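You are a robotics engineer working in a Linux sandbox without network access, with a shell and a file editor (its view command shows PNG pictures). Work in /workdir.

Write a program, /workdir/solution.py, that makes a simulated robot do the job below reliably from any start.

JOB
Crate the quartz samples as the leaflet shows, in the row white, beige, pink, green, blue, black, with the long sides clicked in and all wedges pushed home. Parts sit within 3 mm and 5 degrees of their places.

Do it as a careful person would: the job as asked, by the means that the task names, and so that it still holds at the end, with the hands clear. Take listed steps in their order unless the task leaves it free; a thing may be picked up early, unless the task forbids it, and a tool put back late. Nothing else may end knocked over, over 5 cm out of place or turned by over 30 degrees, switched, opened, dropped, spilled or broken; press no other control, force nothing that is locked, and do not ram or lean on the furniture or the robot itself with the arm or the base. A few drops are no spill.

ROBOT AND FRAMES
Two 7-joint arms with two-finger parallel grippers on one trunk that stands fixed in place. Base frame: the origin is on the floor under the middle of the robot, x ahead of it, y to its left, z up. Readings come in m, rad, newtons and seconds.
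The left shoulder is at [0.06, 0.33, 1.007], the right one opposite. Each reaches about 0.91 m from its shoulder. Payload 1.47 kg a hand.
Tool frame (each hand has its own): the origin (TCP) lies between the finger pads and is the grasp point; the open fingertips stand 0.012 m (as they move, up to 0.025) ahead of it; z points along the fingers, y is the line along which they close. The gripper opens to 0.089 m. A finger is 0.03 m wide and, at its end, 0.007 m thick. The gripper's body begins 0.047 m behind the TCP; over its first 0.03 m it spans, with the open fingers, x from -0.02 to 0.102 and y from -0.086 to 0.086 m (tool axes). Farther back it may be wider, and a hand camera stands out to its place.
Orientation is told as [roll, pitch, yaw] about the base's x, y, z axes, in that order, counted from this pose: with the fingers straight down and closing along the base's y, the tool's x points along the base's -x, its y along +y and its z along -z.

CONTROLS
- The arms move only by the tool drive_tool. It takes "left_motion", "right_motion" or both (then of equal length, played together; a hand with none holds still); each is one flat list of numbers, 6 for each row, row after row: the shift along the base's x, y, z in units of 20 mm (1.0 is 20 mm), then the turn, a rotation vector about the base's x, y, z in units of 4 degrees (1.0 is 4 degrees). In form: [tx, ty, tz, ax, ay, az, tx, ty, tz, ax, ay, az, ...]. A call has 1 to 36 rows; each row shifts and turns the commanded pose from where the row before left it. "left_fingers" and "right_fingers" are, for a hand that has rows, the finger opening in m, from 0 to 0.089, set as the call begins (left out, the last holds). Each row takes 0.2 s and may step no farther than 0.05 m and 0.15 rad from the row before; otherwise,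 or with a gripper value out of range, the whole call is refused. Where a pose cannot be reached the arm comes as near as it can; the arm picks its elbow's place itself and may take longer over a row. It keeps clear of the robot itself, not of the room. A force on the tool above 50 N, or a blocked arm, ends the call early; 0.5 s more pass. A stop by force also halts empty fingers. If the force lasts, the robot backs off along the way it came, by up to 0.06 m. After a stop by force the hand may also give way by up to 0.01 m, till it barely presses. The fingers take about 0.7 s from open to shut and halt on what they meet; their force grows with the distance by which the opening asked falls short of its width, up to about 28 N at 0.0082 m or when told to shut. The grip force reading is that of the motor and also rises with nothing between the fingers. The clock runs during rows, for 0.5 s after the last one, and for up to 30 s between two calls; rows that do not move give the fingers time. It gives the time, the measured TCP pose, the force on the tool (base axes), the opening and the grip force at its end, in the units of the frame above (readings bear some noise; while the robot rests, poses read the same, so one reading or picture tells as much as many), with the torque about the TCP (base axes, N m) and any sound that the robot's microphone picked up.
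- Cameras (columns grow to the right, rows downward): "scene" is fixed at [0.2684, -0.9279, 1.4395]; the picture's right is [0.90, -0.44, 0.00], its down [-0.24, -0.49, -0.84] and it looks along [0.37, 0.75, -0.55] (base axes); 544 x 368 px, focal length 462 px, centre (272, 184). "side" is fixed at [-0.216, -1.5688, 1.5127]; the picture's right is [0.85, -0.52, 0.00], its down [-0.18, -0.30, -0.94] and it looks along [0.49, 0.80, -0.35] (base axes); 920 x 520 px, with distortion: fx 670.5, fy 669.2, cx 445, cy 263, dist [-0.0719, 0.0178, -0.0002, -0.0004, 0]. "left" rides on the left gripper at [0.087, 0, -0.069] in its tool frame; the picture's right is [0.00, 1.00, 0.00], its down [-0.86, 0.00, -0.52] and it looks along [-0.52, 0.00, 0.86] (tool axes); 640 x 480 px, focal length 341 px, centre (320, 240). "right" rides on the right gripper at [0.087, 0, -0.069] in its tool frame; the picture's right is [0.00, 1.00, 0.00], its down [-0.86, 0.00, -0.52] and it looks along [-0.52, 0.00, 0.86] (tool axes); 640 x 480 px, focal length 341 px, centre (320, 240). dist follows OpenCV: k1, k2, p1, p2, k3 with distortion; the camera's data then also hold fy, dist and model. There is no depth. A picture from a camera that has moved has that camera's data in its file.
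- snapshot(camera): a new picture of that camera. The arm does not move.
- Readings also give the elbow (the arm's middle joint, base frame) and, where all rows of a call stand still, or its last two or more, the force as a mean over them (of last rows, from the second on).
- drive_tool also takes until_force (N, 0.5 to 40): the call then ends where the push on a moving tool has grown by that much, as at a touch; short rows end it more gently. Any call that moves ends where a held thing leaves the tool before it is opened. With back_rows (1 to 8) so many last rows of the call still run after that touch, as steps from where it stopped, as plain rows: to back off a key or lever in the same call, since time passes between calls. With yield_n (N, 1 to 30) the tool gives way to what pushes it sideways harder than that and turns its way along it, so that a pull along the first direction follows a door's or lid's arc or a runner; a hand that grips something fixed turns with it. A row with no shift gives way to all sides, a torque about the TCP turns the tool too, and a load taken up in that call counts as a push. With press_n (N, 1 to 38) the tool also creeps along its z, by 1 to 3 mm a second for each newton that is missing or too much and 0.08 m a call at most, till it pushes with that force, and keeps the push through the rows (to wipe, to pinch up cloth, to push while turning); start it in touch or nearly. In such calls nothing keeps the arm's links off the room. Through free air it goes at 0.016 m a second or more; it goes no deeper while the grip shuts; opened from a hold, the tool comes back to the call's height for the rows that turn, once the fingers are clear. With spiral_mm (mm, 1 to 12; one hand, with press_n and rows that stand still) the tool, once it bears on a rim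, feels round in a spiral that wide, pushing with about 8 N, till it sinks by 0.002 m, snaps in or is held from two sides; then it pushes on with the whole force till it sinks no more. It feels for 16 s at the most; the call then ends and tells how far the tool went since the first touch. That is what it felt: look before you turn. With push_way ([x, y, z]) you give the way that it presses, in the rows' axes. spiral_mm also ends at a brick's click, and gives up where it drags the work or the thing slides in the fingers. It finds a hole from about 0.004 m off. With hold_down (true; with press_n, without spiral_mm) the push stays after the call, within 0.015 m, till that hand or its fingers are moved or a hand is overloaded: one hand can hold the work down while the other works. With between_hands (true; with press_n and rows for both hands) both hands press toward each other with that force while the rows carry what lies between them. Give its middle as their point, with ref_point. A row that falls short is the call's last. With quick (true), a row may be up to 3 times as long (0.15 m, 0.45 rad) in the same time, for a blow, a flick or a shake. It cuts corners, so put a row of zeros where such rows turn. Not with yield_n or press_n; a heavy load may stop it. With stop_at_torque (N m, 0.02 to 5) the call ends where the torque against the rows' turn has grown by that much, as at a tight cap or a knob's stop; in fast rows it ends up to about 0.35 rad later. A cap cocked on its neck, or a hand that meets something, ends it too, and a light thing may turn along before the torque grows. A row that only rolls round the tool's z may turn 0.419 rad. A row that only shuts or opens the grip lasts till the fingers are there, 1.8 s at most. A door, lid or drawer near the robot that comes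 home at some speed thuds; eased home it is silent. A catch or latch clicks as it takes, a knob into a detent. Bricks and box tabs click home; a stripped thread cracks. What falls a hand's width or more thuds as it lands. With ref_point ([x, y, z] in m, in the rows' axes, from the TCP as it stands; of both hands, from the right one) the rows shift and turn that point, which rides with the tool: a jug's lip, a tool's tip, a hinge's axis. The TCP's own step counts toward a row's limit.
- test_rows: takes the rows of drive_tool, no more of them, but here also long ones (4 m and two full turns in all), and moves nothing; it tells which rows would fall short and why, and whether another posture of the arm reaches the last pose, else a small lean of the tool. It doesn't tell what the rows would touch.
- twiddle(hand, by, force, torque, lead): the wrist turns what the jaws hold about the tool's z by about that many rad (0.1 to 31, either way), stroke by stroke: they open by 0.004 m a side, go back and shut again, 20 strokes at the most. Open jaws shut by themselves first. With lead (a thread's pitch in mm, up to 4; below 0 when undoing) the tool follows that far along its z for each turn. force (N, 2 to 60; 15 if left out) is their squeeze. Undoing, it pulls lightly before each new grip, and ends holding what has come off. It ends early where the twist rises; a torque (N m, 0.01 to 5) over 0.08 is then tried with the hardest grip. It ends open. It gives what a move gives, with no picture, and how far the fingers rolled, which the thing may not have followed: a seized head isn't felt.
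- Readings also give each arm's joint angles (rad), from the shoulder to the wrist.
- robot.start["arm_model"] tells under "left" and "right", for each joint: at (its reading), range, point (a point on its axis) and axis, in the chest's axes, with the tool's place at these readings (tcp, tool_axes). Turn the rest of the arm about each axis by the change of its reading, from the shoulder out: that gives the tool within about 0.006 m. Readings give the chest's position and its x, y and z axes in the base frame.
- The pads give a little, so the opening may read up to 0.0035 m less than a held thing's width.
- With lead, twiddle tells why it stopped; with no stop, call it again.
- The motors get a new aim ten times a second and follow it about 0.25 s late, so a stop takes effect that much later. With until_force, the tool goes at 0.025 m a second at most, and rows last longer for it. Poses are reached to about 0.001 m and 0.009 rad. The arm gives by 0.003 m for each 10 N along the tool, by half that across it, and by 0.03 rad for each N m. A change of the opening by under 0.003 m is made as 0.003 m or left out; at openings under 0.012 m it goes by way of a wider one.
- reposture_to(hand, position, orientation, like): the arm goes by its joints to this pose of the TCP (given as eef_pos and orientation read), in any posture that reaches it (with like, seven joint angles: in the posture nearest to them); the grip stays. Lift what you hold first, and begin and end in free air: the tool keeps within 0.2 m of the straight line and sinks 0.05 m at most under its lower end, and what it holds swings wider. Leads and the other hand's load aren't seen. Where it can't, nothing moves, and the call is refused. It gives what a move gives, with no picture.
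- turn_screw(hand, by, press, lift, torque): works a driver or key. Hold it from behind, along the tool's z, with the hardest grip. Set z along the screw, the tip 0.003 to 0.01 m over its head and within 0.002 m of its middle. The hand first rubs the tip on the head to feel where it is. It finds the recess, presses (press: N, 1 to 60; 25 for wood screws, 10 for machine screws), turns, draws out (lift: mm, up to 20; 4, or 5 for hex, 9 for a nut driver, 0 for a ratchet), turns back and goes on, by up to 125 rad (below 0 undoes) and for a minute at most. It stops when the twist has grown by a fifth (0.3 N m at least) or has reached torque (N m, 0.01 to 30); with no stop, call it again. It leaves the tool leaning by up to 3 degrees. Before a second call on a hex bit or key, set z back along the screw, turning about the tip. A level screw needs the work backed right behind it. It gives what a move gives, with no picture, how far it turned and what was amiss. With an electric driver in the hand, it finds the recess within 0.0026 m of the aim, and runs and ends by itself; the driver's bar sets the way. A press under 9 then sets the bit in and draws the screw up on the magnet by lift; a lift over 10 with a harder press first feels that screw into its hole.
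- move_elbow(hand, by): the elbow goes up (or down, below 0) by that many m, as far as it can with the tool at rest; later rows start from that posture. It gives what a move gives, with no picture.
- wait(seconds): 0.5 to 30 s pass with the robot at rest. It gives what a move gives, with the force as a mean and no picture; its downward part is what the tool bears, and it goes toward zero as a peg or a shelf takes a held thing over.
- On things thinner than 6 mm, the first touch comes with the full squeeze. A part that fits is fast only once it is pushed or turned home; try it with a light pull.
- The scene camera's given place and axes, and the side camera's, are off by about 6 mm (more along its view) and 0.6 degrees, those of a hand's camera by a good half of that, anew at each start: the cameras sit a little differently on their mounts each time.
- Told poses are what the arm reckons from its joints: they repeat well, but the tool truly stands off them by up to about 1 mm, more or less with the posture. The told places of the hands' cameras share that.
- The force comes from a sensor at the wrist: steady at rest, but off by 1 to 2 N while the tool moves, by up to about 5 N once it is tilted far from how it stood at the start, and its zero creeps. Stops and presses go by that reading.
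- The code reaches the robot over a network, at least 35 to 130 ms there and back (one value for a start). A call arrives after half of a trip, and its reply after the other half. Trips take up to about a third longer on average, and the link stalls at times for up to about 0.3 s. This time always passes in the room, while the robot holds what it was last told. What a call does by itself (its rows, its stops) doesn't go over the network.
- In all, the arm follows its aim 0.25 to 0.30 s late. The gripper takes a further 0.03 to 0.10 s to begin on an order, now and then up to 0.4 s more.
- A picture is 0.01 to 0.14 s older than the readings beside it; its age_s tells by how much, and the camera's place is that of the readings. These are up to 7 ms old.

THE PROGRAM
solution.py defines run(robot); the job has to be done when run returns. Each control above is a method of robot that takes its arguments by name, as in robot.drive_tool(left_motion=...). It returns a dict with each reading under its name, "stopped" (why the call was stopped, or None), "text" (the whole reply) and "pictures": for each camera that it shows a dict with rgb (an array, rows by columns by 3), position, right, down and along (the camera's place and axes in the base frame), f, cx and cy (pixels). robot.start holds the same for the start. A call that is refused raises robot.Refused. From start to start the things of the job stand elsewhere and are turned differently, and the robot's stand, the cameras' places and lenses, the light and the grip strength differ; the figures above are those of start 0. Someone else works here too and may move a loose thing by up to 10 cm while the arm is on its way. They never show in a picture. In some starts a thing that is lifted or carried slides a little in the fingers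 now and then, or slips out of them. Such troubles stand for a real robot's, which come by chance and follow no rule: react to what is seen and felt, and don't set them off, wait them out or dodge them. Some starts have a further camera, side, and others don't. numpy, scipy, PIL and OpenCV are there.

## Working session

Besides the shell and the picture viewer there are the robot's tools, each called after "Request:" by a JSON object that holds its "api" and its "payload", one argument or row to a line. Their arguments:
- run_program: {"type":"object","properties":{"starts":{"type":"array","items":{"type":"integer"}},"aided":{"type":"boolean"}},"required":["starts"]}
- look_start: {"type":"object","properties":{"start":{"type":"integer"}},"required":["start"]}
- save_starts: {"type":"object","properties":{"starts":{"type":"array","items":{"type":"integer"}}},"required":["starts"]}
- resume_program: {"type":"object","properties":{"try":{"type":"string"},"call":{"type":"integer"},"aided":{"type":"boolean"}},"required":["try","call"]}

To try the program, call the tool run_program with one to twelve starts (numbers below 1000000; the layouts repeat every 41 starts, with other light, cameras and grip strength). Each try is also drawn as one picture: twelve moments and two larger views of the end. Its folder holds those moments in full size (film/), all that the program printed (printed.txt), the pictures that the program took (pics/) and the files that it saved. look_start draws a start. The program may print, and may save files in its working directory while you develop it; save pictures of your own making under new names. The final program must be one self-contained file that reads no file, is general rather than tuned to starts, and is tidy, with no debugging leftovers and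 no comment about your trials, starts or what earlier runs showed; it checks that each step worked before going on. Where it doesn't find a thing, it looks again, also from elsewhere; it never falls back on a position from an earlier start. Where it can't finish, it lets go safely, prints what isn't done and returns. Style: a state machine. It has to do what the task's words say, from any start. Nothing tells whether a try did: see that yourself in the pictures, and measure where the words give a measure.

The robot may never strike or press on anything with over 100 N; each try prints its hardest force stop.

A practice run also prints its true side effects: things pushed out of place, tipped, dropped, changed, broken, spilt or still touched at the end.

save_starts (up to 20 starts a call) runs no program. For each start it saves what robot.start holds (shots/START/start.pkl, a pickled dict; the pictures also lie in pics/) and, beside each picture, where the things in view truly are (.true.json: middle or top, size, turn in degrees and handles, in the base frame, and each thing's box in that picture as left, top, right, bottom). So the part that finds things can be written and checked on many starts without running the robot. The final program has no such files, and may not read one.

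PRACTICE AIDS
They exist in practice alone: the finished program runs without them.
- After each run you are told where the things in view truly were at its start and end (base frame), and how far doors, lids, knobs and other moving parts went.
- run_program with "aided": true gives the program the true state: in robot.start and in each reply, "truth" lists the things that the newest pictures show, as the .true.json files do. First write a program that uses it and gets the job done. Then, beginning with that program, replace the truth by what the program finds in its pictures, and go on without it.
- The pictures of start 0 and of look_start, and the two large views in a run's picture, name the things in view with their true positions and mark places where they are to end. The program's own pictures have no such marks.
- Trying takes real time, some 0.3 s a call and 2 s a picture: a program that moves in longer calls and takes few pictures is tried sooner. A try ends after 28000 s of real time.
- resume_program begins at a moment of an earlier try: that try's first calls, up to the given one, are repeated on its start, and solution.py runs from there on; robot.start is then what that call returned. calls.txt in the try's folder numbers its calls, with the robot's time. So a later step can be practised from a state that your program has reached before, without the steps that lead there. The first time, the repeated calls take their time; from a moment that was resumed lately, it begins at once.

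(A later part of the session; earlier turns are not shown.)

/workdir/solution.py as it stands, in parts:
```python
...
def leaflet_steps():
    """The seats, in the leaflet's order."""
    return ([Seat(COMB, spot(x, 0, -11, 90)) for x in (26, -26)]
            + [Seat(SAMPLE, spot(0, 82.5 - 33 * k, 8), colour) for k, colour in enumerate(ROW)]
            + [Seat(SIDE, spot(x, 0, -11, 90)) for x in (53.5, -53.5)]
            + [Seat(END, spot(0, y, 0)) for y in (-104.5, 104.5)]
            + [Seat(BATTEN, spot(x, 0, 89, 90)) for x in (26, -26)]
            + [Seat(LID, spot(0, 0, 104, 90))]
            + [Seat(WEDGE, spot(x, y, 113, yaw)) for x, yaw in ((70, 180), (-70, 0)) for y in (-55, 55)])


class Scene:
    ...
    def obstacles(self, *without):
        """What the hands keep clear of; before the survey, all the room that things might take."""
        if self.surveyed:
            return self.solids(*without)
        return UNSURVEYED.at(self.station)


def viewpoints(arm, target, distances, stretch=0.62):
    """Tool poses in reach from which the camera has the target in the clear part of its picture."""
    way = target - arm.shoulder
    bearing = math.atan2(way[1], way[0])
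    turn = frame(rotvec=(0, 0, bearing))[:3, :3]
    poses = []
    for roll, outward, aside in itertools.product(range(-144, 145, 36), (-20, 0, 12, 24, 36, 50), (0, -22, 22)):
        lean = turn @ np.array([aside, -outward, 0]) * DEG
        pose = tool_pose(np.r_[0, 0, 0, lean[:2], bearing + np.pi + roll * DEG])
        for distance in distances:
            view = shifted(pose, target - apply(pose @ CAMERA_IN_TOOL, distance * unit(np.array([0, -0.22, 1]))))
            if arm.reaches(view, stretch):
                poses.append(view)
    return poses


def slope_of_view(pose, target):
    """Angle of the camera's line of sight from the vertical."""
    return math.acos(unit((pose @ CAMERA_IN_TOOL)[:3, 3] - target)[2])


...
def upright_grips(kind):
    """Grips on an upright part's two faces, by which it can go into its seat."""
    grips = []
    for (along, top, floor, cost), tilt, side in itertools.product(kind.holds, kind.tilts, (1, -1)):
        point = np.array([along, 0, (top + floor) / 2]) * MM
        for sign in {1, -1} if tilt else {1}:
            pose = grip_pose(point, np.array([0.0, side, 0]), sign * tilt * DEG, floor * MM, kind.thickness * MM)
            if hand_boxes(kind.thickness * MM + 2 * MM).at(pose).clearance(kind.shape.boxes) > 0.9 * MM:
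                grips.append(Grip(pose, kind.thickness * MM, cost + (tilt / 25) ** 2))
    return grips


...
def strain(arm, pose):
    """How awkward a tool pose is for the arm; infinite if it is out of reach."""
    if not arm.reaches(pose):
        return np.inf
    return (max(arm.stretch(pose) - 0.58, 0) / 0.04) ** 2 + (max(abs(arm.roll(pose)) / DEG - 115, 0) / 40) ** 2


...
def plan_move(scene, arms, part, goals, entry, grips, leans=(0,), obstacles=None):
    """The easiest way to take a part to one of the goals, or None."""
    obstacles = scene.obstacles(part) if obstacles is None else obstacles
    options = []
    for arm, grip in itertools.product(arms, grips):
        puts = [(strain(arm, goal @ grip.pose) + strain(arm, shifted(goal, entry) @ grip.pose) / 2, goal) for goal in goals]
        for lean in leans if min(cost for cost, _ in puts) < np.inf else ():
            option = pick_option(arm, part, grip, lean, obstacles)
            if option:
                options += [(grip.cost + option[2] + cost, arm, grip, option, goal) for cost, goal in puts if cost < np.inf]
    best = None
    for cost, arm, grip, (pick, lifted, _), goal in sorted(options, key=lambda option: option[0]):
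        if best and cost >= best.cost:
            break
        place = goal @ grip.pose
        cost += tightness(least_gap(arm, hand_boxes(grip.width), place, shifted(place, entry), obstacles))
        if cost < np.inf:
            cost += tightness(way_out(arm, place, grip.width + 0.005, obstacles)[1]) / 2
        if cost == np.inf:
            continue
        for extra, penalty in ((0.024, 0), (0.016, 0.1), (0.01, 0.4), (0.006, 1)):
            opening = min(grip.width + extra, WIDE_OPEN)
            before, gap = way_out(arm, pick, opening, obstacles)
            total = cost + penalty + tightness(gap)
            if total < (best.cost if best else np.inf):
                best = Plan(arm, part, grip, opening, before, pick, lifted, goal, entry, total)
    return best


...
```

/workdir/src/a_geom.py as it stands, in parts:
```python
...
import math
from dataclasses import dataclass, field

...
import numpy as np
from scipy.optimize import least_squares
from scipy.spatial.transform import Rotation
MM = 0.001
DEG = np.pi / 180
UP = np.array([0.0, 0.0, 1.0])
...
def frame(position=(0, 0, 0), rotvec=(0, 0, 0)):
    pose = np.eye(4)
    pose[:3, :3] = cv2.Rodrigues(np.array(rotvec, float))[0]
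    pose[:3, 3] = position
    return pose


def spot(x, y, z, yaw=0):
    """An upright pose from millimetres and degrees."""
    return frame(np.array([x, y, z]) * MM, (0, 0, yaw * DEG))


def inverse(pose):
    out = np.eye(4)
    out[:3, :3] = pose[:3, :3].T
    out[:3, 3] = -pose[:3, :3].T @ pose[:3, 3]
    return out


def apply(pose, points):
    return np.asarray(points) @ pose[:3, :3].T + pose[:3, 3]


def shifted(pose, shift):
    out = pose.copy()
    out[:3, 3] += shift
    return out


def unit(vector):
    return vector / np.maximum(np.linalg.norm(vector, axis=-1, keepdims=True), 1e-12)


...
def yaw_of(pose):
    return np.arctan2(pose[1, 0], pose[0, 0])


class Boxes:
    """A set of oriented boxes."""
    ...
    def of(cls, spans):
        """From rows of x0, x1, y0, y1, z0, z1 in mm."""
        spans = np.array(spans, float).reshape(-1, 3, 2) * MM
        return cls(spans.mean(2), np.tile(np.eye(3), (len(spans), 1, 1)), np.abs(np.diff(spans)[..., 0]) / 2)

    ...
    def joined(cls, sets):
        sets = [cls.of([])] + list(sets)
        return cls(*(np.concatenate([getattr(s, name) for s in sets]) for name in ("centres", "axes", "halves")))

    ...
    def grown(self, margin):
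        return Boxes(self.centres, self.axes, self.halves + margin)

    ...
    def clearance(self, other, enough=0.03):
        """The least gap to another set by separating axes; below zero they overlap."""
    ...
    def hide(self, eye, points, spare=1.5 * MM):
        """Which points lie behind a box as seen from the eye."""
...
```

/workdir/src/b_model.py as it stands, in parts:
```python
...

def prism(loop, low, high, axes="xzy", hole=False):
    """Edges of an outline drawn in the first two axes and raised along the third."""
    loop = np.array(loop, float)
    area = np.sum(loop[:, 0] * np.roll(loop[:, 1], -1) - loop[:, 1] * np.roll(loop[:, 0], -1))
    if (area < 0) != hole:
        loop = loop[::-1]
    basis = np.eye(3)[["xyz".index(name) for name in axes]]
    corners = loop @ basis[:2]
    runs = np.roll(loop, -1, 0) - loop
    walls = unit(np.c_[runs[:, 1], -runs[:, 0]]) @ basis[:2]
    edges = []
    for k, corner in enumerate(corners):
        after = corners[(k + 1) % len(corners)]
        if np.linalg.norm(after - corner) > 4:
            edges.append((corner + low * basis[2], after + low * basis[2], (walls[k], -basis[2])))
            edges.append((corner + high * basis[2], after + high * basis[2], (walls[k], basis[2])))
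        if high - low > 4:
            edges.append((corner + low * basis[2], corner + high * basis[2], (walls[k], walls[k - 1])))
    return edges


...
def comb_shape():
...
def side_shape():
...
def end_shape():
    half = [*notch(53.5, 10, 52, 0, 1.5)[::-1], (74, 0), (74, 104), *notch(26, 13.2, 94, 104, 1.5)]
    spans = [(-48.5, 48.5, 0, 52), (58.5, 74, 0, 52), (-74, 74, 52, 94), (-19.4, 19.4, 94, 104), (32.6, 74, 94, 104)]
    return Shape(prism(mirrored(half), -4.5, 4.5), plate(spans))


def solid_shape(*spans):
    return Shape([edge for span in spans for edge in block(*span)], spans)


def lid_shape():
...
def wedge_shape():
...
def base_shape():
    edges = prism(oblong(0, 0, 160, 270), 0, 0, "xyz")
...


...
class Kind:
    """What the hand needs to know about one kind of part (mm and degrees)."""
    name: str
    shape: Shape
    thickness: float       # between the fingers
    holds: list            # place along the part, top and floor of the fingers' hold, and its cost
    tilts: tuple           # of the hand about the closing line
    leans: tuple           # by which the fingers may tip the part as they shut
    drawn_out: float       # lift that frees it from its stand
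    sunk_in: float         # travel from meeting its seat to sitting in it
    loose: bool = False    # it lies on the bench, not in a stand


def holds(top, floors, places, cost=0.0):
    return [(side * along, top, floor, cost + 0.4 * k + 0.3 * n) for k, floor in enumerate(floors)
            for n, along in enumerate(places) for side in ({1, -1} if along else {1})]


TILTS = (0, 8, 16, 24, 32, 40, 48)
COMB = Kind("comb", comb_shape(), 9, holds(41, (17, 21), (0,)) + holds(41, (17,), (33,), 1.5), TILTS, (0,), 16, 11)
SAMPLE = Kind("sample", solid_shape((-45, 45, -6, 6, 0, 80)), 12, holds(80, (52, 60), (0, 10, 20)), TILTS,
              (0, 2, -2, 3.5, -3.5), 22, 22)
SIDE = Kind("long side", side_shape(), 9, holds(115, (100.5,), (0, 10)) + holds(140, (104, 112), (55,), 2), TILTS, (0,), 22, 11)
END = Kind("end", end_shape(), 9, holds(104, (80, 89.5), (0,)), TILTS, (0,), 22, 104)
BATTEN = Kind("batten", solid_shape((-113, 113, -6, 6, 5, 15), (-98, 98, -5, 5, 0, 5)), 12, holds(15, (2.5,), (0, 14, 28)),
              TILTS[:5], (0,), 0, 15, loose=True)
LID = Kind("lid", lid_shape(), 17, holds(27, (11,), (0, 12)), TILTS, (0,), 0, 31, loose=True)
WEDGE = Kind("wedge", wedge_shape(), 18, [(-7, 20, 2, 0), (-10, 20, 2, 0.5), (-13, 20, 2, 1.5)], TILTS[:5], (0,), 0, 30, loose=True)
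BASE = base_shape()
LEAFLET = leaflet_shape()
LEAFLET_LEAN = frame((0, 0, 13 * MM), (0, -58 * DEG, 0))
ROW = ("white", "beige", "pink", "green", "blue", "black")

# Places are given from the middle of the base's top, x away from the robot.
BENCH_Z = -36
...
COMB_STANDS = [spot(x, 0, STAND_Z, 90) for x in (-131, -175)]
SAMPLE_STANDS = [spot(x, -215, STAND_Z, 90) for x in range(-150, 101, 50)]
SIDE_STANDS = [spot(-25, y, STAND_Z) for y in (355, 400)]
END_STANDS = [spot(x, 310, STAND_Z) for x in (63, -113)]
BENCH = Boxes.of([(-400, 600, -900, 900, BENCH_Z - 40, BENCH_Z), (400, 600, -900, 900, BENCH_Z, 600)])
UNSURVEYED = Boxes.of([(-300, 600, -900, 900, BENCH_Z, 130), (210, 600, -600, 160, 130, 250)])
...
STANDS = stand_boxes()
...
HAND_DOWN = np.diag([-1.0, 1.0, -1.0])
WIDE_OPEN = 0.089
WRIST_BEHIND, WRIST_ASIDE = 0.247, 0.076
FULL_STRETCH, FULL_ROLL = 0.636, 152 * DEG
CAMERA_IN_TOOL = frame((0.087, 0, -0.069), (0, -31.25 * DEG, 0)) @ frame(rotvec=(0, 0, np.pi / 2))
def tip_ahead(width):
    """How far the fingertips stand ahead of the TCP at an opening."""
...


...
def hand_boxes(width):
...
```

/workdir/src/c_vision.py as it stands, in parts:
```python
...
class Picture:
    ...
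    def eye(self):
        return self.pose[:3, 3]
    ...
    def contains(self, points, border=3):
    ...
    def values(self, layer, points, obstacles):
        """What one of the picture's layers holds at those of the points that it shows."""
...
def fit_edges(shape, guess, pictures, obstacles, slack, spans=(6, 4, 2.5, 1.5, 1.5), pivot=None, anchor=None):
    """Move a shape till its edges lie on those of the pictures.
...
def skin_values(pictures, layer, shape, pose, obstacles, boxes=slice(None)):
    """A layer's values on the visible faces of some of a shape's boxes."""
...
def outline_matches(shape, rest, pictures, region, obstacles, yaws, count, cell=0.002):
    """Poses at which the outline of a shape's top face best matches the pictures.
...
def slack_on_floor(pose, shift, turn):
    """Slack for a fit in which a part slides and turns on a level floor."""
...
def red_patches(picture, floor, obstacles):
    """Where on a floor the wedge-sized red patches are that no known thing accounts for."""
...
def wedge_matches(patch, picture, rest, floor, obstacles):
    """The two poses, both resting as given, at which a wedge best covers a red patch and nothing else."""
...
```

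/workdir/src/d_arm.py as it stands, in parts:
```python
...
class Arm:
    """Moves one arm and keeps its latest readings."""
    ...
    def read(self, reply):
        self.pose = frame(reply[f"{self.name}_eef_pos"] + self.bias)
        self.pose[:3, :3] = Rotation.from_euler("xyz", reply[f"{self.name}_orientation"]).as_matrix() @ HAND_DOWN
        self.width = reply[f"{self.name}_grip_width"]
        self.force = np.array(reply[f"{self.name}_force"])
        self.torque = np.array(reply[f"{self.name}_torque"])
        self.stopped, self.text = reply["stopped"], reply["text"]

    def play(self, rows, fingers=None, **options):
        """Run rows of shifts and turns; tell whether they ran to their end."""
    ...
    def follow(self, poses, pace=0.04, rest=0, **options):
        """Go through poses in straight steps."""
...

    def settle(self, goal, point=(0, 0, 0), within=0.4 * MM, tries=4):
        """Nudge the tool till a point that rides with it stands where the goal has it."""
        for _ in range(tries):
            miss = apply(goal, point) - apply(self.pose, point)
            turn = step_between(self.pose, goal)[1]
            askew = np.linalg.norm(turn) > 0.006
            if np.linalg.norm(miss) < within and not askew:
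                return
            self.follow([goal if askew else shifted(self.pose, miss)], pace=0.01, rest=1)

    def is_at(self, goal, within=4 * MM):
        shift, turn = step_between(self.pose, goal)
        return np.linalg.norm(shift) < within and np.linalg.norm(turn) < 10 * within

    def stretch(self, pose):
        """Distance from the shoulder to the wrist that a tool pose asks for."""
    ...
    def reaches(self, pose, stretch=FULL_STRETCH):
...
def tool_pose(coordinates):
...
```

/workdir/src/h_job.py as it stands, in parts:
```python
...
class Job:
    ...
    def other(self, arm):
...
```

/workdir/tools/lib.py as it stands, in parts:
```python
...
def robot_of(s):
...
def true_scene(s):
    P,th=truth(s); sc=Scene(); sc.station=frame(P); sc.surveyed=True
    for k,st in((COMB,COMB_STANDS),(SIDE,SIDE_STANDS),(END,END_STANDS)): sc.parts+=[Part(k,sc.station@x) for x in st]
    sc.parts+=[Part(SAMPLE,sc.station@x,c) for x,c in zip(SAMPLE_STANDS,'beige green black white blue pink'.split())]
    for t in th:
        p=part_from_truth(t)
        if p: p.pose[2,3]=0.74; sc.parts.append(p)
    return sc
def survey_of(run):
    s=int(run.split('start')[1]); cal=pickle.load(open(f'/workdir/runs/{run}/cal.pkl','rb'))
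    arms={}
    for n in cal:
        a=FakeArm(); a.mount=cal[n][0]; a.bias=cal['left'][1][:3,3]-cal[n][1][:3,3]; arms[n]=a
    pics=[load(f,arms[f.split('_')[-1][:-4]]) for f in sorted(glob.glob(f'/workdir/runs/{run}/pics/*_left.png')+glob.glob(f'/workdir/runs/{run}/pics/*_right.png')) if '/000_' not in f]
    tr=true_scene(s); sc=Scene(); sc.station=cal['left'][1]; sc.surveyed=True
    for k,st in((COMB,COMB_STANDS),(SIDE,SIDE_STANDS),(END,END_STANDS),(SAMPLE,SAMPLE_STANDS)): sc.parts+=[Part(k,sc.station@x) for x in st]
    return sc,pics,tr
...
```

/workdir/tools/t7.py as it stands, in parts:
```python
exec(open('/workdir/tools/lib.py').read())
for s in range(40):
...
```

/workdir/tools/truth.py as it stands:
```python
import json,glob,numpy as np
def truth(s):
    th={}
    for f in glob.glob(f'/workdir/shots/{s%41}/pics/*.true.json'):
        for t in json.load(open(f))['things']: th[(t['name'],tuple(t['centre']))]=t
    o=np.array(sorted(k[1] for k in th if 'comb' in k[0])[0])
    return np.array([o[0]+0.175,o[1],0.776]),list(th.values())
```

```bash
cd /workdir && python3 - <<'EOF'
p='src/b_model.py'; s=open(p).read()
s=s.replace('''def prism(loop''','''class Assembly(Shape):
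    """Several shapes, each at its pose, as one."""

    def __init__(self, members):
        self.points = np.concatenate([apply(pose, shape.points) for shape, pose in members])
        self.tangents = np.concatenate([shape.tangents @ pose[:3, :3].T for shape, pose in members])
        self.normals = np.concatenate([shape.normals @ pose[:3, :3].T for shape, pose in members])
        self.boxes = Boxes.joined(shape.boxes.at(pose) for shape, pose in members)
        self.middle = self.points.mean(0)


def prism(loop''',1)
s=s.replace('''    drawn_out: float       # lift that frees it from its stand
    sunk_in: float         # travel from meeting its seat to sitting in it
    loose: bool = False    # it lies on the bench, not in a stand
''','''    sunk_in: float         # travel from meeting its seat to sitting in it
    rests: tuple           # turns that lay it on each face that it can rest on, the likeliest first

    def resting_poses(self):
        poses = [frame(rotvec=np.array(turn) * DEG) for turn in self.rests]
        return [shifted(pose, -apply(pose, self.shape.corners)[:, 2].min() * UP) for pose in poses]
''')
i=s.index("TILTS = (0, 8"); j=s.index("BASE = base_shape()")
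s=s[:i]+'''TILTS = (0, 8, 16, 24, 32, 40, 48)
UPRIGHT, FLAT, UPSIDE_DOWN = (0, 0, 0), (90, 0, 0), (180, 0, 0)
COMB = Kind("comb", comb_shape(), 9, holds(41, (17, 21), (0,)) + holds(41, (17,), (33,), 1.5), TILTS, (0,), 11, (FLAT,))
SAMPLE = Kind("sample", solid_shape((-45, 45, -6, 6, 0, 80)), 12, holds(80, (52, 60), (0, 10, 20)), TILTS,
              (0, 2, -2, 3.5, -3.5), 22, (FLAT, UPRIGHT))
SIDE = Kind("long side", side_shape(), 9, holds(115, (100.5,), (0, 10)) + holds(140, (104, 112), (55,), 2), TILTS,
            (0,), 11, (FLAT,))
END = Kind("end", end_shape(), 9, holds(104, (80, 89.5), (0,)), TILTS, (0,), 104, (FLAT, UPRIGHT))
BATTEN = Kind("batten", solid_shape((-113, 113, -6, 6, 5, 15), (-98, 98, -5, 5, 0, 5)), 12,
              holds(15, (2.5,), (0, 20, 32)), TILTS[:5], (0,), 15, (UPRIGHT, FLAT, UPSIDE_DOWN))
LID = Kind("lid", lid_shape(), 17, holds(27, (11,), (0, 12)), TILTS, (0,), 31, (UPRIGHT,))
WEDGE = Kind("wedge", wedge_shape(), 18, [(-7, 20, 2, 0), (-10, 20, 2, 0.5), (-13, 20, 2, 1.5)], TILTS[:5], (0,), 30,
             (UPRIGHT, FLAT, (-90, 0, 0), UPSIDE_DOWN, (0, -90, 0)))
'''+s[j:]
s=s.replace('''ROW = ("white", "beige", "pink", "green", "blue", "black")
''','''
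# The samples in the order of their row, each with its colour as a share of the base's.
ROW = {"white": (0.77, 0.78, 0.87), "beige": (0.64, 0.56, 0.50), "pink": (0.69, 0.54, 0.59),
       "green": (0.39, 0.46, 0.45), "blue": (0.38, 0.44, 0.58), "black": (0.34, 0.35, 0.40)}
''')
s=s.replace('''BENCH = Boxes.of(''','''STANDS_OF = {COMB: COMB_STANDS, SAMPLE: SAMPLE_STANDS, SIDE: SIDE_STANDS, END: END_STANDS}
BENCH = Boxes.of(''')
s=s.replace('''WRIST_BEHIND, WRIST_ASIDE''','''EASY_POSTURE = np.array([-20, -22, 0, 128, 0, 65, 0]) * DEG
WRIST_BEHIND, WRIST_ASIDE''')
open(p,'w').write(s)

p='src/a_geom.py'; s=open(p).read()
s=s.replace("from scipy.optimize import least_squares","from scipy.optimize import least_squares, linear_sum_assignment")
s=s.replace("from dataclasses import dataclass, field","from dataclasses import dataclass, replace")
s=s.replace('''def unit(vector):''','''def turned_about(point, rotvec):
    return frame(point, rotvec) @ frame(-np.asarray(point))


def unit(vector):''')
open(p,'w').write(s)

p='src/d_arm.py'; s=open(p).read()
i=s.index("    def settle("); j=s.index("    def is_at(")
s=s[:i]+'''    def nudge(self, shift, **options):
        return self.follow([shifted(self.pose, shift)], **options)

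    def reposture(self, goal):
        """Go to a pose by the joints, in the posture that leaves them the most room."""
        orientation = Rotation.from_matrix(goal[:3, :3] @ HAND_DOWN).as_euler("xyz")
        self.read(self.robot.reposture_to(hand=self.name, position=(goal[:3, 3] - self.bias).tolist(),
                                          orientation=orientation.tolist(), like=EASY_POSTURE.tolist()))

    def is_twisted(self):
        """Whether the joints have drifted from the posture that the plans count on."""
        return abs(self.joints[2]) > 55 * DEG or abs(self.side * self.joints[6] - self.roll(self.pose)) > np.pi

'''+s[j:]
s=s.replace('''        self.torque = np.array(reply[f"{self.name}_torque"])
''','''        self.joints = np.array(reply[f"{self.name}_joint angles"])
''')
open(p,'w').write(s)
EOF
cat > src/e_scene.py <<'EOF'

# --------------------------------------------------------------------------
# What is where
# --------------------------------------------------------------------------

@dataclass(eq=False)
class Part:
    kind: Kind
    pose: np.ndarray
    colour: str = ""
    sunk: float = 0        # lift in mm that frees it from what it stands in
    seated: bool = False

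    @property
    def boxes(self):
        return self.kind.shape.boxes.at(self.pose)

    @property
    def middle(self):
        return apply(self.pose, self.kind.shape.middle)

    @property
    def upright(self):
        return self.pose[2, 2] > 0.95


@dataclass(eq=False)
class Seat:
    kind: Kind
    place: np.ndarray      # from the middle of the base's top
    colour: str = ""
    part: Part = None
    tries: int = 0

    def __str__(self):
        x, y = self.place[:2, 3]
        where = ["far"] * int(x > 0) + ["near"] * int(x < 0) + ["left"] * int(y > 0) + ["right"] * int(y < 0)
        return " ".join(([self.colour] if self.colour else where) + [self.kind.name])

    def takes(self, part):
        return part.kind is self.kind and part.colour == self.colour

    def poses(self, crate):
        """The poses in which a part sits rightly here."""
        return [crate @ self.place @ spot(0, 0, 0, yaw) for yaw in ((0,) if self.kind is WEDGE else (0, 180))]

    def entry(self, crate):
        """The way from the seat to where a part waits before it goes in."""
        if self.kind is WEDGE:
            return (crate @ self.place)[:3, :3] @ np.array([-WEDGE.sunk_in - 6, 0, 3]) * MM
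        return (self.kind.sunk_in + 10) * MM * UP


def leaflet_steps():
    """The seats, in the leaflet's order."""
    return ([Seat(COMB, spot(x, 0, -11, 90)) for x in (26, -26)]
            + [Seat(SAMPLE, spot(0, 82.5 - 33 * k, 8), colour) for k, colour in enumerate(ROW)]
            + [Seat(SIDE, spot(x, 0, -11, 90)) for x in (53.5, -53.5)]
            + [Seat(END, spot(0, y, 0)) for y in (-104.5, 104.5)]
            + [Seat(BATTEN, spot(x, 0, 89, 90)) for x in (26, -26)]
            + [Seat(LID, spot(0, 0, 104, 90))]
            + [Seat(WEDGE, spot(x, y, 113, yaw)) for x, yaw in ((70, 180), (-70, 0)) for y in (-55, 55)])


@dataclass
class Scene:
    station: np.ndarray    # where the base stood at first; the stands are fixed round it
    crate: np.ndarray      # where it stands now
    parts: list
    leaflet: np.ndarray = None
    surveyed: bool = False

    def at(self, x, y, z):
        return apply(self.station, np.array([x, y, z]) * MM)

    @property
    def bench(self):
        return self.at(0, 0, BENCH_Z)[2]

    def solids(self, *without):
        sets = [BENCH.at(self.station), STANDS.at(self.station), BASE.boxes.at(self.crate)]
        if self.leaflet is not None:
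            sets.append(LEAFLET.boxes.at(self.leaflet))
        return Boxes.joined(sets + [part.boxes for part in self.parts if part not in without])

    def obstacles(self, *without):
        """What the hands keep clear of; before the survey, all the room that things might take."""
        return self.solids(*without) if self.surveyed else UNSURVEYED.at(self.station)

    def move_crate(self, pose):
        for part in self.parts:
            if part.seated:
                part.pose = pose @ inverse(self.crate) @ part.pose
        self.crate = pose

    def fit_crate(self, pictures, slack=(1.5, 1.5, 0.7, 0, 0, 0.7), spans=(6, 4, 2.5, 1.5, 1.5)):
        """Fit the base together with the parts that sit in it without play."""
        tight = [part for part in self.parts if part.seated and part.kind in (COMB, SIDE, END, LID)]
        shape = Assembly([(BASE, np.eye(4))] + [(part.kind.shape, inverse(self.crate) @ part.pose) for part in tight])
        others = Boxes.joined([STANDS.at(self.station)] + [part.boxes for part in self.parts if part not in tight])
        return fit_edges(shape, self.crate, pictures, others, slack, spans)

    def foreseen(self, seats, kind):
        """The scene as it will be when the turn of a kind of part has come."""
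        earlier = list(itertools.takewhile(lambda seat: seat.kind is not kind, seats))
        used = {seat.kind for seat in earlier}
        return replace(self, parts=[part for part in self.parts if part.kind not in used]
                       + [Part(seat.kind, self.crate @ seat.place, seated=True) for seat in earlier])


def find_base(pictures):
    """The base's pose from the picture that shows it best; None if none does."""
    fits = []
    for picture in pictures:
        for guess in outline_matches(BASE, np.eye(4), [picture], BASE_REGION, Boxes.of([]), np.arange(-20, 21, 2) * DEG, 2):
            fits.append(fit_edges(BASE, guess, [picture], Boxes.of([]), (10, 10, 3, 0, 0, 3)))
    best = max(fits, key=lambda fit: fit.share * fit.count)
    return best.pose if best.share > 0.65 and best.count > 70 else None


def colour_of(part, pictures, scene):
    """A sample's colour as a share of the base's; None if it doesn't show."""
    shares = []
    top = apply(scene.crate, np.array([(x, y, 0) for x in (-68, 0, 68) for y in range(-120, 121, 20)]) * MM)
    for picture in pictures:
        wood = picture.values("smooth", top, scene.solids().grown(-0.5 * MM))
        if len(wood) > 3:
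            shares += list(skin_values([picture], "smooth", SAMPLE.shape, part.pose, scene.solids(part)) / np.median(wood, 0))
    return np.median(shares, 0) if len(shares) > 8 else None


def name_colours(scene, pictures):
    """Share out the colours that no sample has yet among the samples that have none."""
    unnamed = [part for part in scene.parts if part.kind is SAMPLE and not part.colour]
    names = [name for name in ROW if name not in [part.colour for part in scene.parts]]
    if len(unnamed) == len(names) == 1:
        unnamed[0].colour = names[0]
        return
    seen = [(part, colour) for part in unnamed if (colour := colour_of(part, pictures, scene)) is not None]
    if seen:
        ratios = np.log([[colour / ROW[name] for name in names] for _, colour in seen])
        for row, column in zip(*linear_sum_assignment(ratios.var(2) + 0.1 * ratios.mean(2) ** 2)):
            seen[row][0].colour = names[column]


def is_room_for(part, scene):
    return part.boxes.clearance(scene.solids(part)) > -2.5 * MM


def find_in_stands(kind, scene, pictures):
    """Add the parts of a kind that stand in their stands."""
    expected = [Part(kind, scene.station @ stand, sunk=22) for stand in STANDS_OF.get(kind, ())]
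    expected = [part for part in expected if is_room_for(part, scene)]
    scene.parts += expected
    for part in expected:
        fit = fit_edges(kind.shape, part.pose, pictures, scene.solids(part), (3, 1, 0.7, 1, 0, 0.7))
        print("   stand", kind.name, round(fit.share, 2), fit.count)  # DEV
        if fit.share < 0.35:
            scene.parts.remove(part)


def find_wedges(scene, pictures, floor, region):
    """Add the wedges that lie on a floor."""
    x0, x1, y0, y1 = region
    for picture in pictures:
        for patch in red_patches(picture, floor, scene.solids().grown(3 * MM)):
            middle, solids = patch.mean(0), scene.solids()
            if not (x0 < middle[0] < x1 and y0 < middle[1] < y1) or solids.grown(3 * MM).hide(picture.eye, patch).mean() > 0.5:
                continue
            near = [other for other in pictures if other.contains(middle)]
            fits = [fit_edges(WEDGE.shape, guess, near, solids, slack_on_floor(guess, 4, 10))
                    for rest in WEDGE.resting_poses() for guess in wedge_matches(patch, picture, rest, floor, solids)]
            fit = max(fits, key=lambda fit: fit.share + 0.05 * (fit.pose[2, 2] > 0.9))
            red, part = skin_values(near, "red", WEDGE.shape, fit.pose, solids), Part(WEDGE, fit.pose)
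            if fit.share > 0.5 and red.sum() > max(0.5 * len(red), 10) and is_room_for(part, scene):
                scene.parts.append(part)


def find_by_outline(kind, scene, pictures, floor, region, rests, count):
    """Add up to so many parts of a kind that lie on a floor."""
    solids, fits = scene.solids(), []
    for rest in rests:
        yaws = np.arange(0, 180 if kind in (BATTEN, LID, SAMPLE) else 360, 1.5 if kind is BATTEN else 2) * DEG
        for guess in outline_matches(kind.shape, rest, pictures, (*region, floor), solids.grown(2 * MM), yaws, 2 * count + 1):
            fits.append(fit_edges(kind.shape, guess, pictures, solids, slack_on_floor(guess, 4, 2)))
    for fit in sorted(fits, key=lambda fit: -fit.share):
        part = Part(kind, fit.pose)
        if count and fit.share > 0.5 and fit.count > 0.3 * len(kind.shape.points) and is_room_for(part, scene):
            print("   found", kind.name, round(fit.share, 2), fit.count)  # DEV
            scene.parts.append(part)
            count -= 1


def viewpoints(arm, target, distances, stretch=0.62):
    """Tool poses in reach from which the camera has the target in the clear part of its picture."""
    way = target - arm.shoulder
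    bearing = math.atan2(way[1], way[0])
    turn = frame(rotvec=(0, 0, bearing))[:3, :3]
    poses = []
    for roll, outward, aside in itertools.product(range(-144, 145, 36), (-20, 0, 12, 24, 36, 50), (0, -22, 22)):
        lean = turn @ np.array([aside, -outward, 0]) * DEG
        pose = tool_pose(np.r_[0, 0, 0, lean[:2], bearing + np.pi + roll * DEG])
        for distance in distances:
            view = shifted(pose, target - apply(pose @ CAMERA_IN_TOOL, distance * unit(np.array([0, -0.22, 1]))))
            if arm.reaches(view, stretch):
                poses.append(view)
    return poses


def slope_of_view(pose, target):
    """Angle of the camera's line of sight from the vertical."""
    return math.acos(unit((pose @ CAMERA_IN_TOOL)[:3, 3] - target)[2])

EOF
cat > src/f_plan.py <<'EOF'

# --------------------------------------------------------------------------
# Planning a grasp
# --------------------------------------------------------------------------

@dataclass
class Grip:
    pose: np.ndarray       # of the tool in the part's frame, once the fingers are shut
    width: float
    cost: float
    nudge: np.ndarray      # how the fingers move the part as they shut
    span: float            # what the part takes up between the fingers before that


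def grip_pose(point, closing, approach, floor, width):
    """The tool aimed through a point, with the lowest corner of its fingers at the floor's height."""
    across = np.cross(closing, approach)
    corner = 0.013 * abs(across[2]) + (width / 2 + 0.007) * abs(closing[2])
    pose = frame(point + approach * ((point[2] - floor - corner) / -approach[2] - tip_ahead(width)))
    pose[:3, :3] = np.array([across, closing, approach]).T
    return pose


def shows_an_end(shape, pose):
    """Whether the camera of a hand at this pose has one of a shape's two ends in its picture."""
    _, down, ahead = apply(inverse(pose @ CAMERA_IN_TOOL), [(x, 0, shape.high[2]) for x in (shape.low[0], shape.high[0])]).T
    return np.any(np.abs(down) < 0.67 * ahead)


@functools.cache
def upright_grips(kind):
    """Grips on an upright part's two faces, by which it can go into its seat."""
    grips, width = [], kind.thickness * MM
    for (along, top, floor, cost), tilt, side in itertools.product(kind.holds, kind.tilts, (1, -1)):
        point, closing = np.array([along, 0, (top + floor) / 2]) * MM, np.array([0.0, side, 0])
        for sign in {1, -1} if tilt else {1}:
            pose = grip_pose(point, closing, frame(rotvec=sign * tilt * DEG * closing)[:3, :3] @ -UP, floor * MM, width)
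            if hand_boxes(width + 2 * MM).at(pose).clearance(kind.shape.boxes) > 0.9 * MM:
                total = cost + (tilt / 25) ** 2 + 1.5 * (kind is BATTEN and not shows_an_end(kind.shape, pose))
                grips += [Grip(pose, width, total + abs(lean), turned_about(8 * MM * UP, (lean * DEG, 0, 0)), width)
                          for lean in kind.leans]
    return grips


@functools.cache
def fetching_grips(kind):
    """Grips that only have to bring an upright part nearer: slanting, off its middle, and turning it as they shut."""
    if kind is WEDGE:
        places = [((0, 0, 11), 18, 0), ((-6, 0, 11), 18, 0.3), ((24, 0, 5), 13, 1)]
    else:
        places = [((x, 0, kind.shape.high[2] / MM - 6), kind.thickness, (x / 70) ** 2) for x in (0, -40, 40, -75, 75, -100, 100)]
    grips = []
    for (point, width, cost), tilt, lean, twist in itertools.product(places, range(-60, 61, 10), (0, -12, 12, -24, 24), range(-45, 46, 15)):
        point, width = np.array(point) * MM, width * MM
        turn = frame(rotvec=(lean * DEG, 0, 0))[:3, :3] @ frame(rotvec=(0, tilt * DEG, 0))[:3, :3]
        span = (width + 0.03 * abs(math.sin(twist * DEG))) / math.cos(twist * DEG) + 0.02 * abs(math.sin(lean * DEG))
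        floor = max(point[2] - 10 * MM, 0) + 1.5 * MM + (span + 0.01 - width) / 2 * abs(math.sin(lean * DEG))
        for side in (1, -1):
            grips.append(Grip(grip_pose(point, side * turn[:, 1], -turn[:, 2], floor, width), width,
                              cost + (tilt / 45) ** 2 + (lean / 14) ** 2 + (twist / 28) ** 2,
                              turned_about(point, (0, 0, twist * DEG)), span))
    return grips


@dataclass
class Plan:
    arm: Arm
    part: Part
    grip: Grip
    opening: float         # of the fingers as they come down
    run_up: np.ndarray     # from the pick to where the hand starts to come in
    goal: np.ndarray       # the part's pose at the end
    entry: np.ndarray      # from there to where it waits before it goes in
    cost: float
    seat: Seat = None

    @property
    def pick(self):
        return self.part.pose @ self.grip.nudge @ self.grip.pose


def lift_of(part, grip):
    """The shift that frees a part once it is gripped."""
    if part.kind is WEDGE and part.sunk:
        return -(part.sunk + 6) * MM * part.pose[:3, 0]
    return (part.sunk + 6) * MM * ((part.pose @ grip.nudge)[:3, 2] if part.sunk else UP)


def strain(arm, pose):
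    """How awkward a tool pose is for the arm; infinite if it is out of reach."""
    if not arm.reaches(pose):
        return np.inf
    return (max(arm.stretch(pose) - 0.58, 0) / 0.04) ** 2 + (max(abs(arm.roll(pose)) / DEG - 115, 0) / 40) ** 2


def least_gap(arm, width, start, shift, obstacles):
    """The least clearance of the hand while it shifts from a pose."""
    hand, shares = hand_boxes(round(width, 4)), np.linspace(0, 1, int(np.linalg.norm(shift) / 0.015) + 2)
    return min(arm.boxes(shifted(start, share * shift), hand).clearance(obstacles, 0.01) for share in shares)


def way_out(arm, pose, width, obstacles):
    """The best straight shift by which an open hand leaves a pose, and its clearance."""
    best = (None, -np.inf)
    for length, way in itertools.product((0.06, 0.04), (-pose[:3, 2], UP)):
        if arm.reaches(shifted(pose, length * way)):
            gap = least_gap(arm, width, pose, length * way, obstacles)
            if gap > best[1] + MM:
                best = (length * way, gap)
    return best


def tightness(gap):
    return np.inf if gap < 0.4 * MM else 2 * max(1 - gap / 0.004, 0) ** 2


def putting_cost(arm, place, entry, width, obstacles):
    """What the room for the hand costs while it brings a part in and leaves it."""
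    cost = tightness(least_gap(arm, width, place, entry, obstacles))
    return cost if cost == np.inf else cost + tightness(way_out(arm, place, width + 0.005, obstacles)[1]) / 2


def plan_move(arms, part, goals, entry, grips, obstacles):
    """The easiest way to take a part to one of the goals, or None."""
    options = []
    for arm, grip in itertools.product(arms, grips):
        pick = part.pose @ grip.nudge @ grip.pose
        cost = grip.cost + strain(arm, pick)
        if cost < np.inf:
            cost += strain(arm, shifted(pick, lift_of(part, grip))) / 2
            options.append((cost, len(options), arm, grip, pick))
    best, bound = None, np.inf
    for cost, _, arm, grip, pick in sorted(options):
        if cost >= bound:
            break
        puts = [strain(arm, goal @ grip.pose) + strain(arm, shifted(goal, entry) @ grip.pose) / 2 for goal in goals]
        if cost + min(puts) >= bound or least_gap(arm, grip.span + 0.006, pick, np.zeros(3), obstacles) < 0.4 * MM:
            continue
        takes = []
        for extra, penalty in ((0.024, 0), (0.016, 0.1), (0.01, 0.4), (0.006, 1)):
            if not takes or penalty < min(takes)[0]:
                opening = min(grip.span + extra, WIDE_OPEN)
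                run_up, gap = way_out(arm, pick, opening, obstacles)
                takes.append((penalty + tightness(gap), len(takes), opening, run_up))
        take, _, opening, run_up = min(takes)
        for index in np.argsort(puts):
            total = cost + take + puts[index]
            if total < bound:
                total += putting_cost(arm, goals[index] @ grip.pose, entry, grip.width, obstacles)
            if total < bound:
                best, bound = Plan(arm, part, grip, opening, run_up, goals[index], entry, total), total
    return best


def plan_seating(scene, arms, part, seat):
    """The easiest way to take an upright part straight to a seat, or None."""
    if not part.upright:
        return None
    plan = plan_move(arms, part, seat.poses(scene.crate), seat.entry(scene.crate), upright_grips(part.kind),
                     scene.obstacles(part))
    return plan and replace(plan, seat=seat)


def match_up(scene, arms, parts, seats):
    """Plans that give as many of the seats as can be a part each, in the order of the seats."""
    plans = [[plan_seating(scene, arms, part, seat) for part in parts] for seat in seats]
    costs = np.array([[plan.cost if plan else 1000 for plan in row] for row in plans]).reshape(len(seats), len(parts))
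    return [plans[row][column] for row, column in zip(*linear_sum_assignment(costs)) if plans[row][column]]


def free_spots(scene, part):
    """Upright poses on the bench with room round them, those with the most room first."""
    things = replace(scene, parts=[other for other in scene.parts if other is not part]).solids()
    things = Boxes(things.centres[1:], things.axes[1:], things.halves[1:])
    spots = []
    for x, y, yaw in itertools.product(range(-170, 131, 30), range(-480, 521, 25), range(0, 360, 45)):
        pose = scene.station @ spot(x, y, BENCH_Z, yaw)
        if apply(inverse(scene.station) @ pose, part.kind.shape.corners)[:, 0].min() > -190 * MM:
            room = part.kind.shape.boxes.at(pose).clearance(things, 0.05)
            if room > 0.018:
                spots.append((0.1 * np.hypot(x + 40, y) * MM - room, len(spots), pose))
    return [pose for _, _, pose in sorted(spots)]


def plan_fetching(scene, later, arms, part, seat):
    """A way to move an upright part to a spot from which it can later go to its seat, or None."""
    later = replace(later, parts=[other for other in later.parts if other is not part])
    spots = (pose for pose in free_spots(scene, part)[:160] if plan_seating(later, arms, replace(part, pose=pose), seat))
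    goals = list(itertools.islice(spots, 24))
    return plan_move(arms, part, goals, 0.012 * UP, fetching_grips(part.kind), scene.obstacles(part)) if goals else None

EOF
python3 - <<'EOF'
p='/workdir/src/b_model.py'; s=open(p).read()
s=s.replace("# Places are given from","BASE_REGION = (0.3, 0.95, -0.4, 0.4, 0.776)    # x0, x1, y0, y1 and the height of its top, in the base frame\n\n# Places are given from")
open(p,'w').write(s)
p='/workdir/tools/lib.py'; s=open(p).read()
s=s.replace("sc=Scene(); sc.station=frame(P); sc.surveyed=True","sc=Scene(frame(P),frame(P),[],None,True)")
s=s.replace("sc=Scene(); sc.station=cal['left'][1]; sc.surveyed=True","sc=Scene(cal['left'][1],cal['left'][1],[],None,True)")
s=s.replace("Part(k,sc.station@x)","Part(k,sc.station@x,sunk=22)").replace("Part(SAMPLE,sc.station@x,c)","Part(SAMPLE,sc.station@x,c,22)")
open(p,'w').write(s)
EOF
cat > tools/t2.py <<'EOF'
exec(open('/workdir/tools/lib.py').read())
def desc(pl):
    g=pl.grip; z=g.pose[:3,2]
    return f"{pl.arm.name[0]} tilt{np.degrees(np.arctan2(z[0],-z[2])):.0f} lean{np.degrees(np.arcsin(z[1])):.0f} tw{yaw_of(g.nudge)/DEG:.0f} x{g.pose[0,3]*1000:.0f} c{pl.cost:.1f}"
for s in map(int,sys.argv[1:]):
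    sc=true_scene(s); R=robot_of(s); arms=[Arm(R,n) for n in('left','right')]; out=[]; t=time.time(); seats=leaflet_steps()
    for kind in (BATTEN,LID,WEDGE):
        later=sc.foreseen(seats,kind); parts=[p for p in sc.parts if p.kind is kind]; ss=[x for x in seats if x.kind is kind]
        plans=match_up(later,arms,parts,ss)
        out.append(kind.name+' '+' '.join(f'{p.cost:.1f}' for p in plans))
        free=[x for x in ss if x not in [p.seat for p in plans]]
        for p,seat in zip([p for p in parts if p not in [q.part for q in plans]],free):
            t1=time.time(); pl=plan_fetching(sc,later,arms,p,seat)
            r=min(np.linalg.norm((p.middle-a.shoulder)[:2]) for a in arms)
            out.append(f"\n      FETCH {np.round((p.middle-sc.station[:3,3])[:2]*1000)} yaw{yaw_of(p.pose)/DEG:.0f} r={r:.3f} "+(desc(pl)+f' to {np.round((pl.goal[:3,3]-sc.station[:3,3])[:2]*1000)} {yaw_of(pl.goal)/DEG:.0f}' if pl else 'NONE')+f' {time.time()-t1:.0f}s\n     ')
            if pl: p.pose=pl.goal
    print(s,sc.station[:2,3],*out,f'{time.time()-t:.0f}s',flush=True)
EOF
(python3 tools/t2.py $(seq 0 2 39) > /tmp/a.txt 2>&1 &) ; timeout 560 python3 tools/t2.py $(seq 1 2 39) > /tmp/b.txt 2>&1; cat /tmp/a.txt /tmp/b.txt
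```

```text
0 [ 0.675 -0.03 ] batten 3.7 1.5 lid 0.8 wedge 0.4 0.9 
      FETCH [188.  62.] yaw-133 r=0.857 r tilt-51 lean-8 tw-15 x57 c5.5 to [-140. -330.] -90 3s
      4s
2 [ 0.575 -0.03 ] batten 1.1 0.6 lid 0.0 wedge 1.9 0.3 
      FETCH [130.  47.] yaw23 r=0.717 r tilt10 lean-0 tw0 x-3 c0.6 to [-140. -330.] -90 3s
      4s
4 [0.625 0.12 ] batten 0.6 
      FETCH [164. 113.] yaw-102 r=0.736 l tilt-20 lean11 tw-15 x9 c1.6 to [130. 195.] 180 5s
      lid 1.4 wedge 1.6 0.9 0.3 6s
6 [0.625 0.12 ] batten 0.6 2.9 lid 1.4 wedge 0.9 0.3 0.3 1s
8 [0.525 0.02 ] batten 0.6 0.8 lid 0.0 wedge 0.7 1.0 0.9 3s
10 [0.625 0.12 ] batten 0.8 
      FETCH [190.  62.] yaw58 r=0.770 l tilt31 lean-10 tw-15 x-14 c1.9 to [-50. 495.] 0 3s
      lid 1.4 wedge 1.5 1.3 0.3 4s
12 [ 0.625 -0.03 ] batten 0.8 
      FETCH [219. 108.] yaw-66 r=0.823 l tilt31 lean10 tw15 x-54 c2.4 to [130. 120.] -90 3s
      lid 0.1 wedge 4.1 0.3 
      FETCH [ 47. 436.] yaw5 r=0.617 l tilt-22 lean-22 tw30 x12 c4.4 to [-110.  195.] 0 6s
      11s
14 [ 0.675 -0.08 ] batten 2.3 
      FETCH [122. 104.] yaw-89 r=0.798 r tilt-31 lean10 tw0 x89 c5.9 to [ 100. -480.] -135 3s
      lid 0.4 wedge 0.3 0.3 
      FETCH [-65. 180.] yaw112 r=0.596 l tilt-10 lean-0 tw0 x3 c0.4 to [-80. 220.] 180 4s
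      8s
16 [ 0.625 -0.08 ] batten 0.9 
      FETCH [144. 117.] yaw-110 r=0.767 r tilt-40 lean-0 tw-15 x16 c1.9 to [ 70. 195.] 180 5s
      lid 0.0 wedge 1.1 0.9 0.3 6s
18 [0.675 0.07 ] batten  
      FETCH [ 11. 167.] yaw-177 r=0.633 l tilt-10 lean-0 tw0 x3 c1.7 to [ 10. 170.] 180 8s
      lid 2.2 wedge 2.4 0.3 0.3 
      FETCH [140. -55.] yaw94 r=0.818 NONE 6s
      14s
20 [0.625 0.12 ] batten 0.9 0.6 lid 1.4 wedge 0.3 0.3 
      FETCH [170.  -6.] yaw-101 r=0.766 l tilt31 lean10 tw15 x-14 c2.3 to [-170. -130.] 0 3s
      4s
22 [0.525 0.02 ] batten 0.6 0.6 lid 0.0 wedge 0.8 0.6 0.3 1s
24 [ 0.625 -0.08 ] batten 1.2 
      FETCH [197.  90.] yaw59 r=0.827 r tilt40 lean-0 tw-15 x-56 c2.2 to [130. 170.] 0 3s
      lid 0.0 wedge 1.1 0.3 2.1 4s
26 [0.675 0.02 ] batten 2.7 1.1 lid 1.4 wedge 3.3 0.3 0.3 1s
28 [0.575 0.07 ] batten 0.6 1.5 lid 0.1 wedge 1.6 0.4 1.0 2s
30 [0.675 0.02 ] batten 2.7 1.0 lid 1.4 wedge 0.3 0.4 
      FETCH [-80. 260.] yaw-111 r=0.538 r tilt-50 lean-0 tw0 x20 c1.6 to [ 100. -330.] 180 4s
      5s
32 [0.675 0.02 ] batten 1.1 
      FETCH [150.  21.] yaw-83 r=0.818 l tilt31 lean10 tw15 x-54 c3.1 to [100. 245.] 0 2s
      lid 1.4 wedge 3.4 0.3 0.3 3s
1 [0.625 0.02 ] batten 0.6 
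      FETCH [162. 161.] yaw67 r=0.742 l tilt20 lean-11 tw-15 x-9 c1.8 to [130. 170.] -45 4s
      lid 0.3 wedge 1.6 2.1 0.8 9s
3 [0.625 0.02 ] batten 0.6 
      FETCH [162.  57.] yaw-88 r=0.770 l tilt31 lean10 tw15 x-14 c1.9 to [130. 245.] 0 4s
      lid 0.3 wedge 1.6 0.3 0.3 5s
5 [0.575 0.07 ] batten 0.6 
      FETCH [227. 164.] yaw71 r=0.748 l tilt20 lean-11 tw-15 x-9 c1.7 to [-50. 245.] 180 6s
      lid 0.1 wedge 1.6 0.3 0.3 7s
7 [0.575 0.02 ] batten 2.5 0.6 lid 0.0 wedge 0.8 0.3 
      FETCH [-209.  -31.] yaw-93 r=0.442 l tilt-20 lean11 tw-15 x35 c2.6 to [-20. 220.] -90 8s
      9s
9 [ 0.575 -0.03 ] batten 1.3 0.6 lid 0.0 wedge 0.8 0.6 0.5 1s
11 [0.625 0.12 ] batten 0.8 0.8 lid 1.4 wedge 6.2 3.7 0.4 1s
13 [0.575 0.07 ] batten 0.6 2.6 lid 0.1 wedge 0.8 1.4 0.8 2s
15 [0.525 0.07 ] batten 0.6 0.8 lid 0.0 wedge 0.9 0.8 2.2 1s
17 [ 0.625 -0.08 ] batten 2.3 1.0 lid 0.0 wedge 0.3 0.3 
      FETCH [188. 108.] yaw145 r=0.811 l tilt-40 lean-0 tw0 x16 c1.5 to [-170.  145.] 90 2s
      3s
19 [ 0.675 -0.031] batten 1.2 
      FETCH [201.  86.] yaw-32 r=0.861 r tilt41 lean9 tw30 x-97 c6.8 to [ 100. -330.] 0 2s
      lid 0.8 wedge 3.4 0.5 0.3 3s
21 [ 0.625 -0.03 ] batten 3.1 0.6 lid 0.1 wedge 1.5 0.8 0.3 1s
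23 [0.575 0.02 ] batten 0.6 0.6 lid 0.0 wedge 0.8 0.3 0.3 1s
25 [0.575 0.07 ] batten 1.1 
      FETCH [215.  20.] yaw54 r=0.769 l tilt31 lean-10 tw-15 x-14 c1.9 to [130. 145.] 90 4s
      lid 0.1 wedge 0.8 1.6 0.4 5s
27 [0.675 0.02 ] batten 2.7 1.1 lid 1.4 wedge 0.3 0.3 
      FETCH [157. 117.] yaw155 r=0.796 l tilt-40 lean-0 tw0 x10 c1.4 to [-140.  195.] 180 2s
      3s
29 [ 0.675 -0.03 ] batten 3.6 1.7 lid 0.8 wedge 0.9 0.3 
      FETCH [211.  67.] yaw-43 r=0.877 l tilt41 lean9 tw0 x-20 c6.3 to [-140.  220.] 180 5s
      5s
31 [ 0.525 -0.03 ] batten 0.6 0.6 lid 0.0 wedge 0.6 0.3 2.3 2s
33 [ 0.675 -0.08 ] batten 1.3 2.3 lid 0.5 wedge 0.3 1.3 
      FETCH [139. 169.] yaw137 r=0.792 l tilt-40 lean-0 tw0 x16 c1.1 to [ 10. 195.] 180 2s
      3s
35 [ 0.575 -0.08 ] batten 0.8 0.7 lid 0.0 wedge 0.8 
      FETCH [-210.   28.] yaw95 r=0.413 l tilt-20 lean-11 tw15 x35 c2.6 to [130. 195.] 180 9s
      
      FETCH [133. 122.] yaw-3 r=0.709 r tilt20 lean-0 tw0 x-7 c0.5 to [130. -80.] -45 3s
      13s
37 [0.575 0.12 ] batten 0.6 1.1 lid 0.4 wedge 1.0 2.6 
      FETCH [-206.  -42.] yaw-95 r=0.399 r tilt-51 lean8 tw-15 x27 c3.0 to [ 130. -455.] -90 9s
      10s
39 [0.525 0.02 ] batten 0.6 0.6 lid 0.0 wedge 3.0 1.3 0.7 3s
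```

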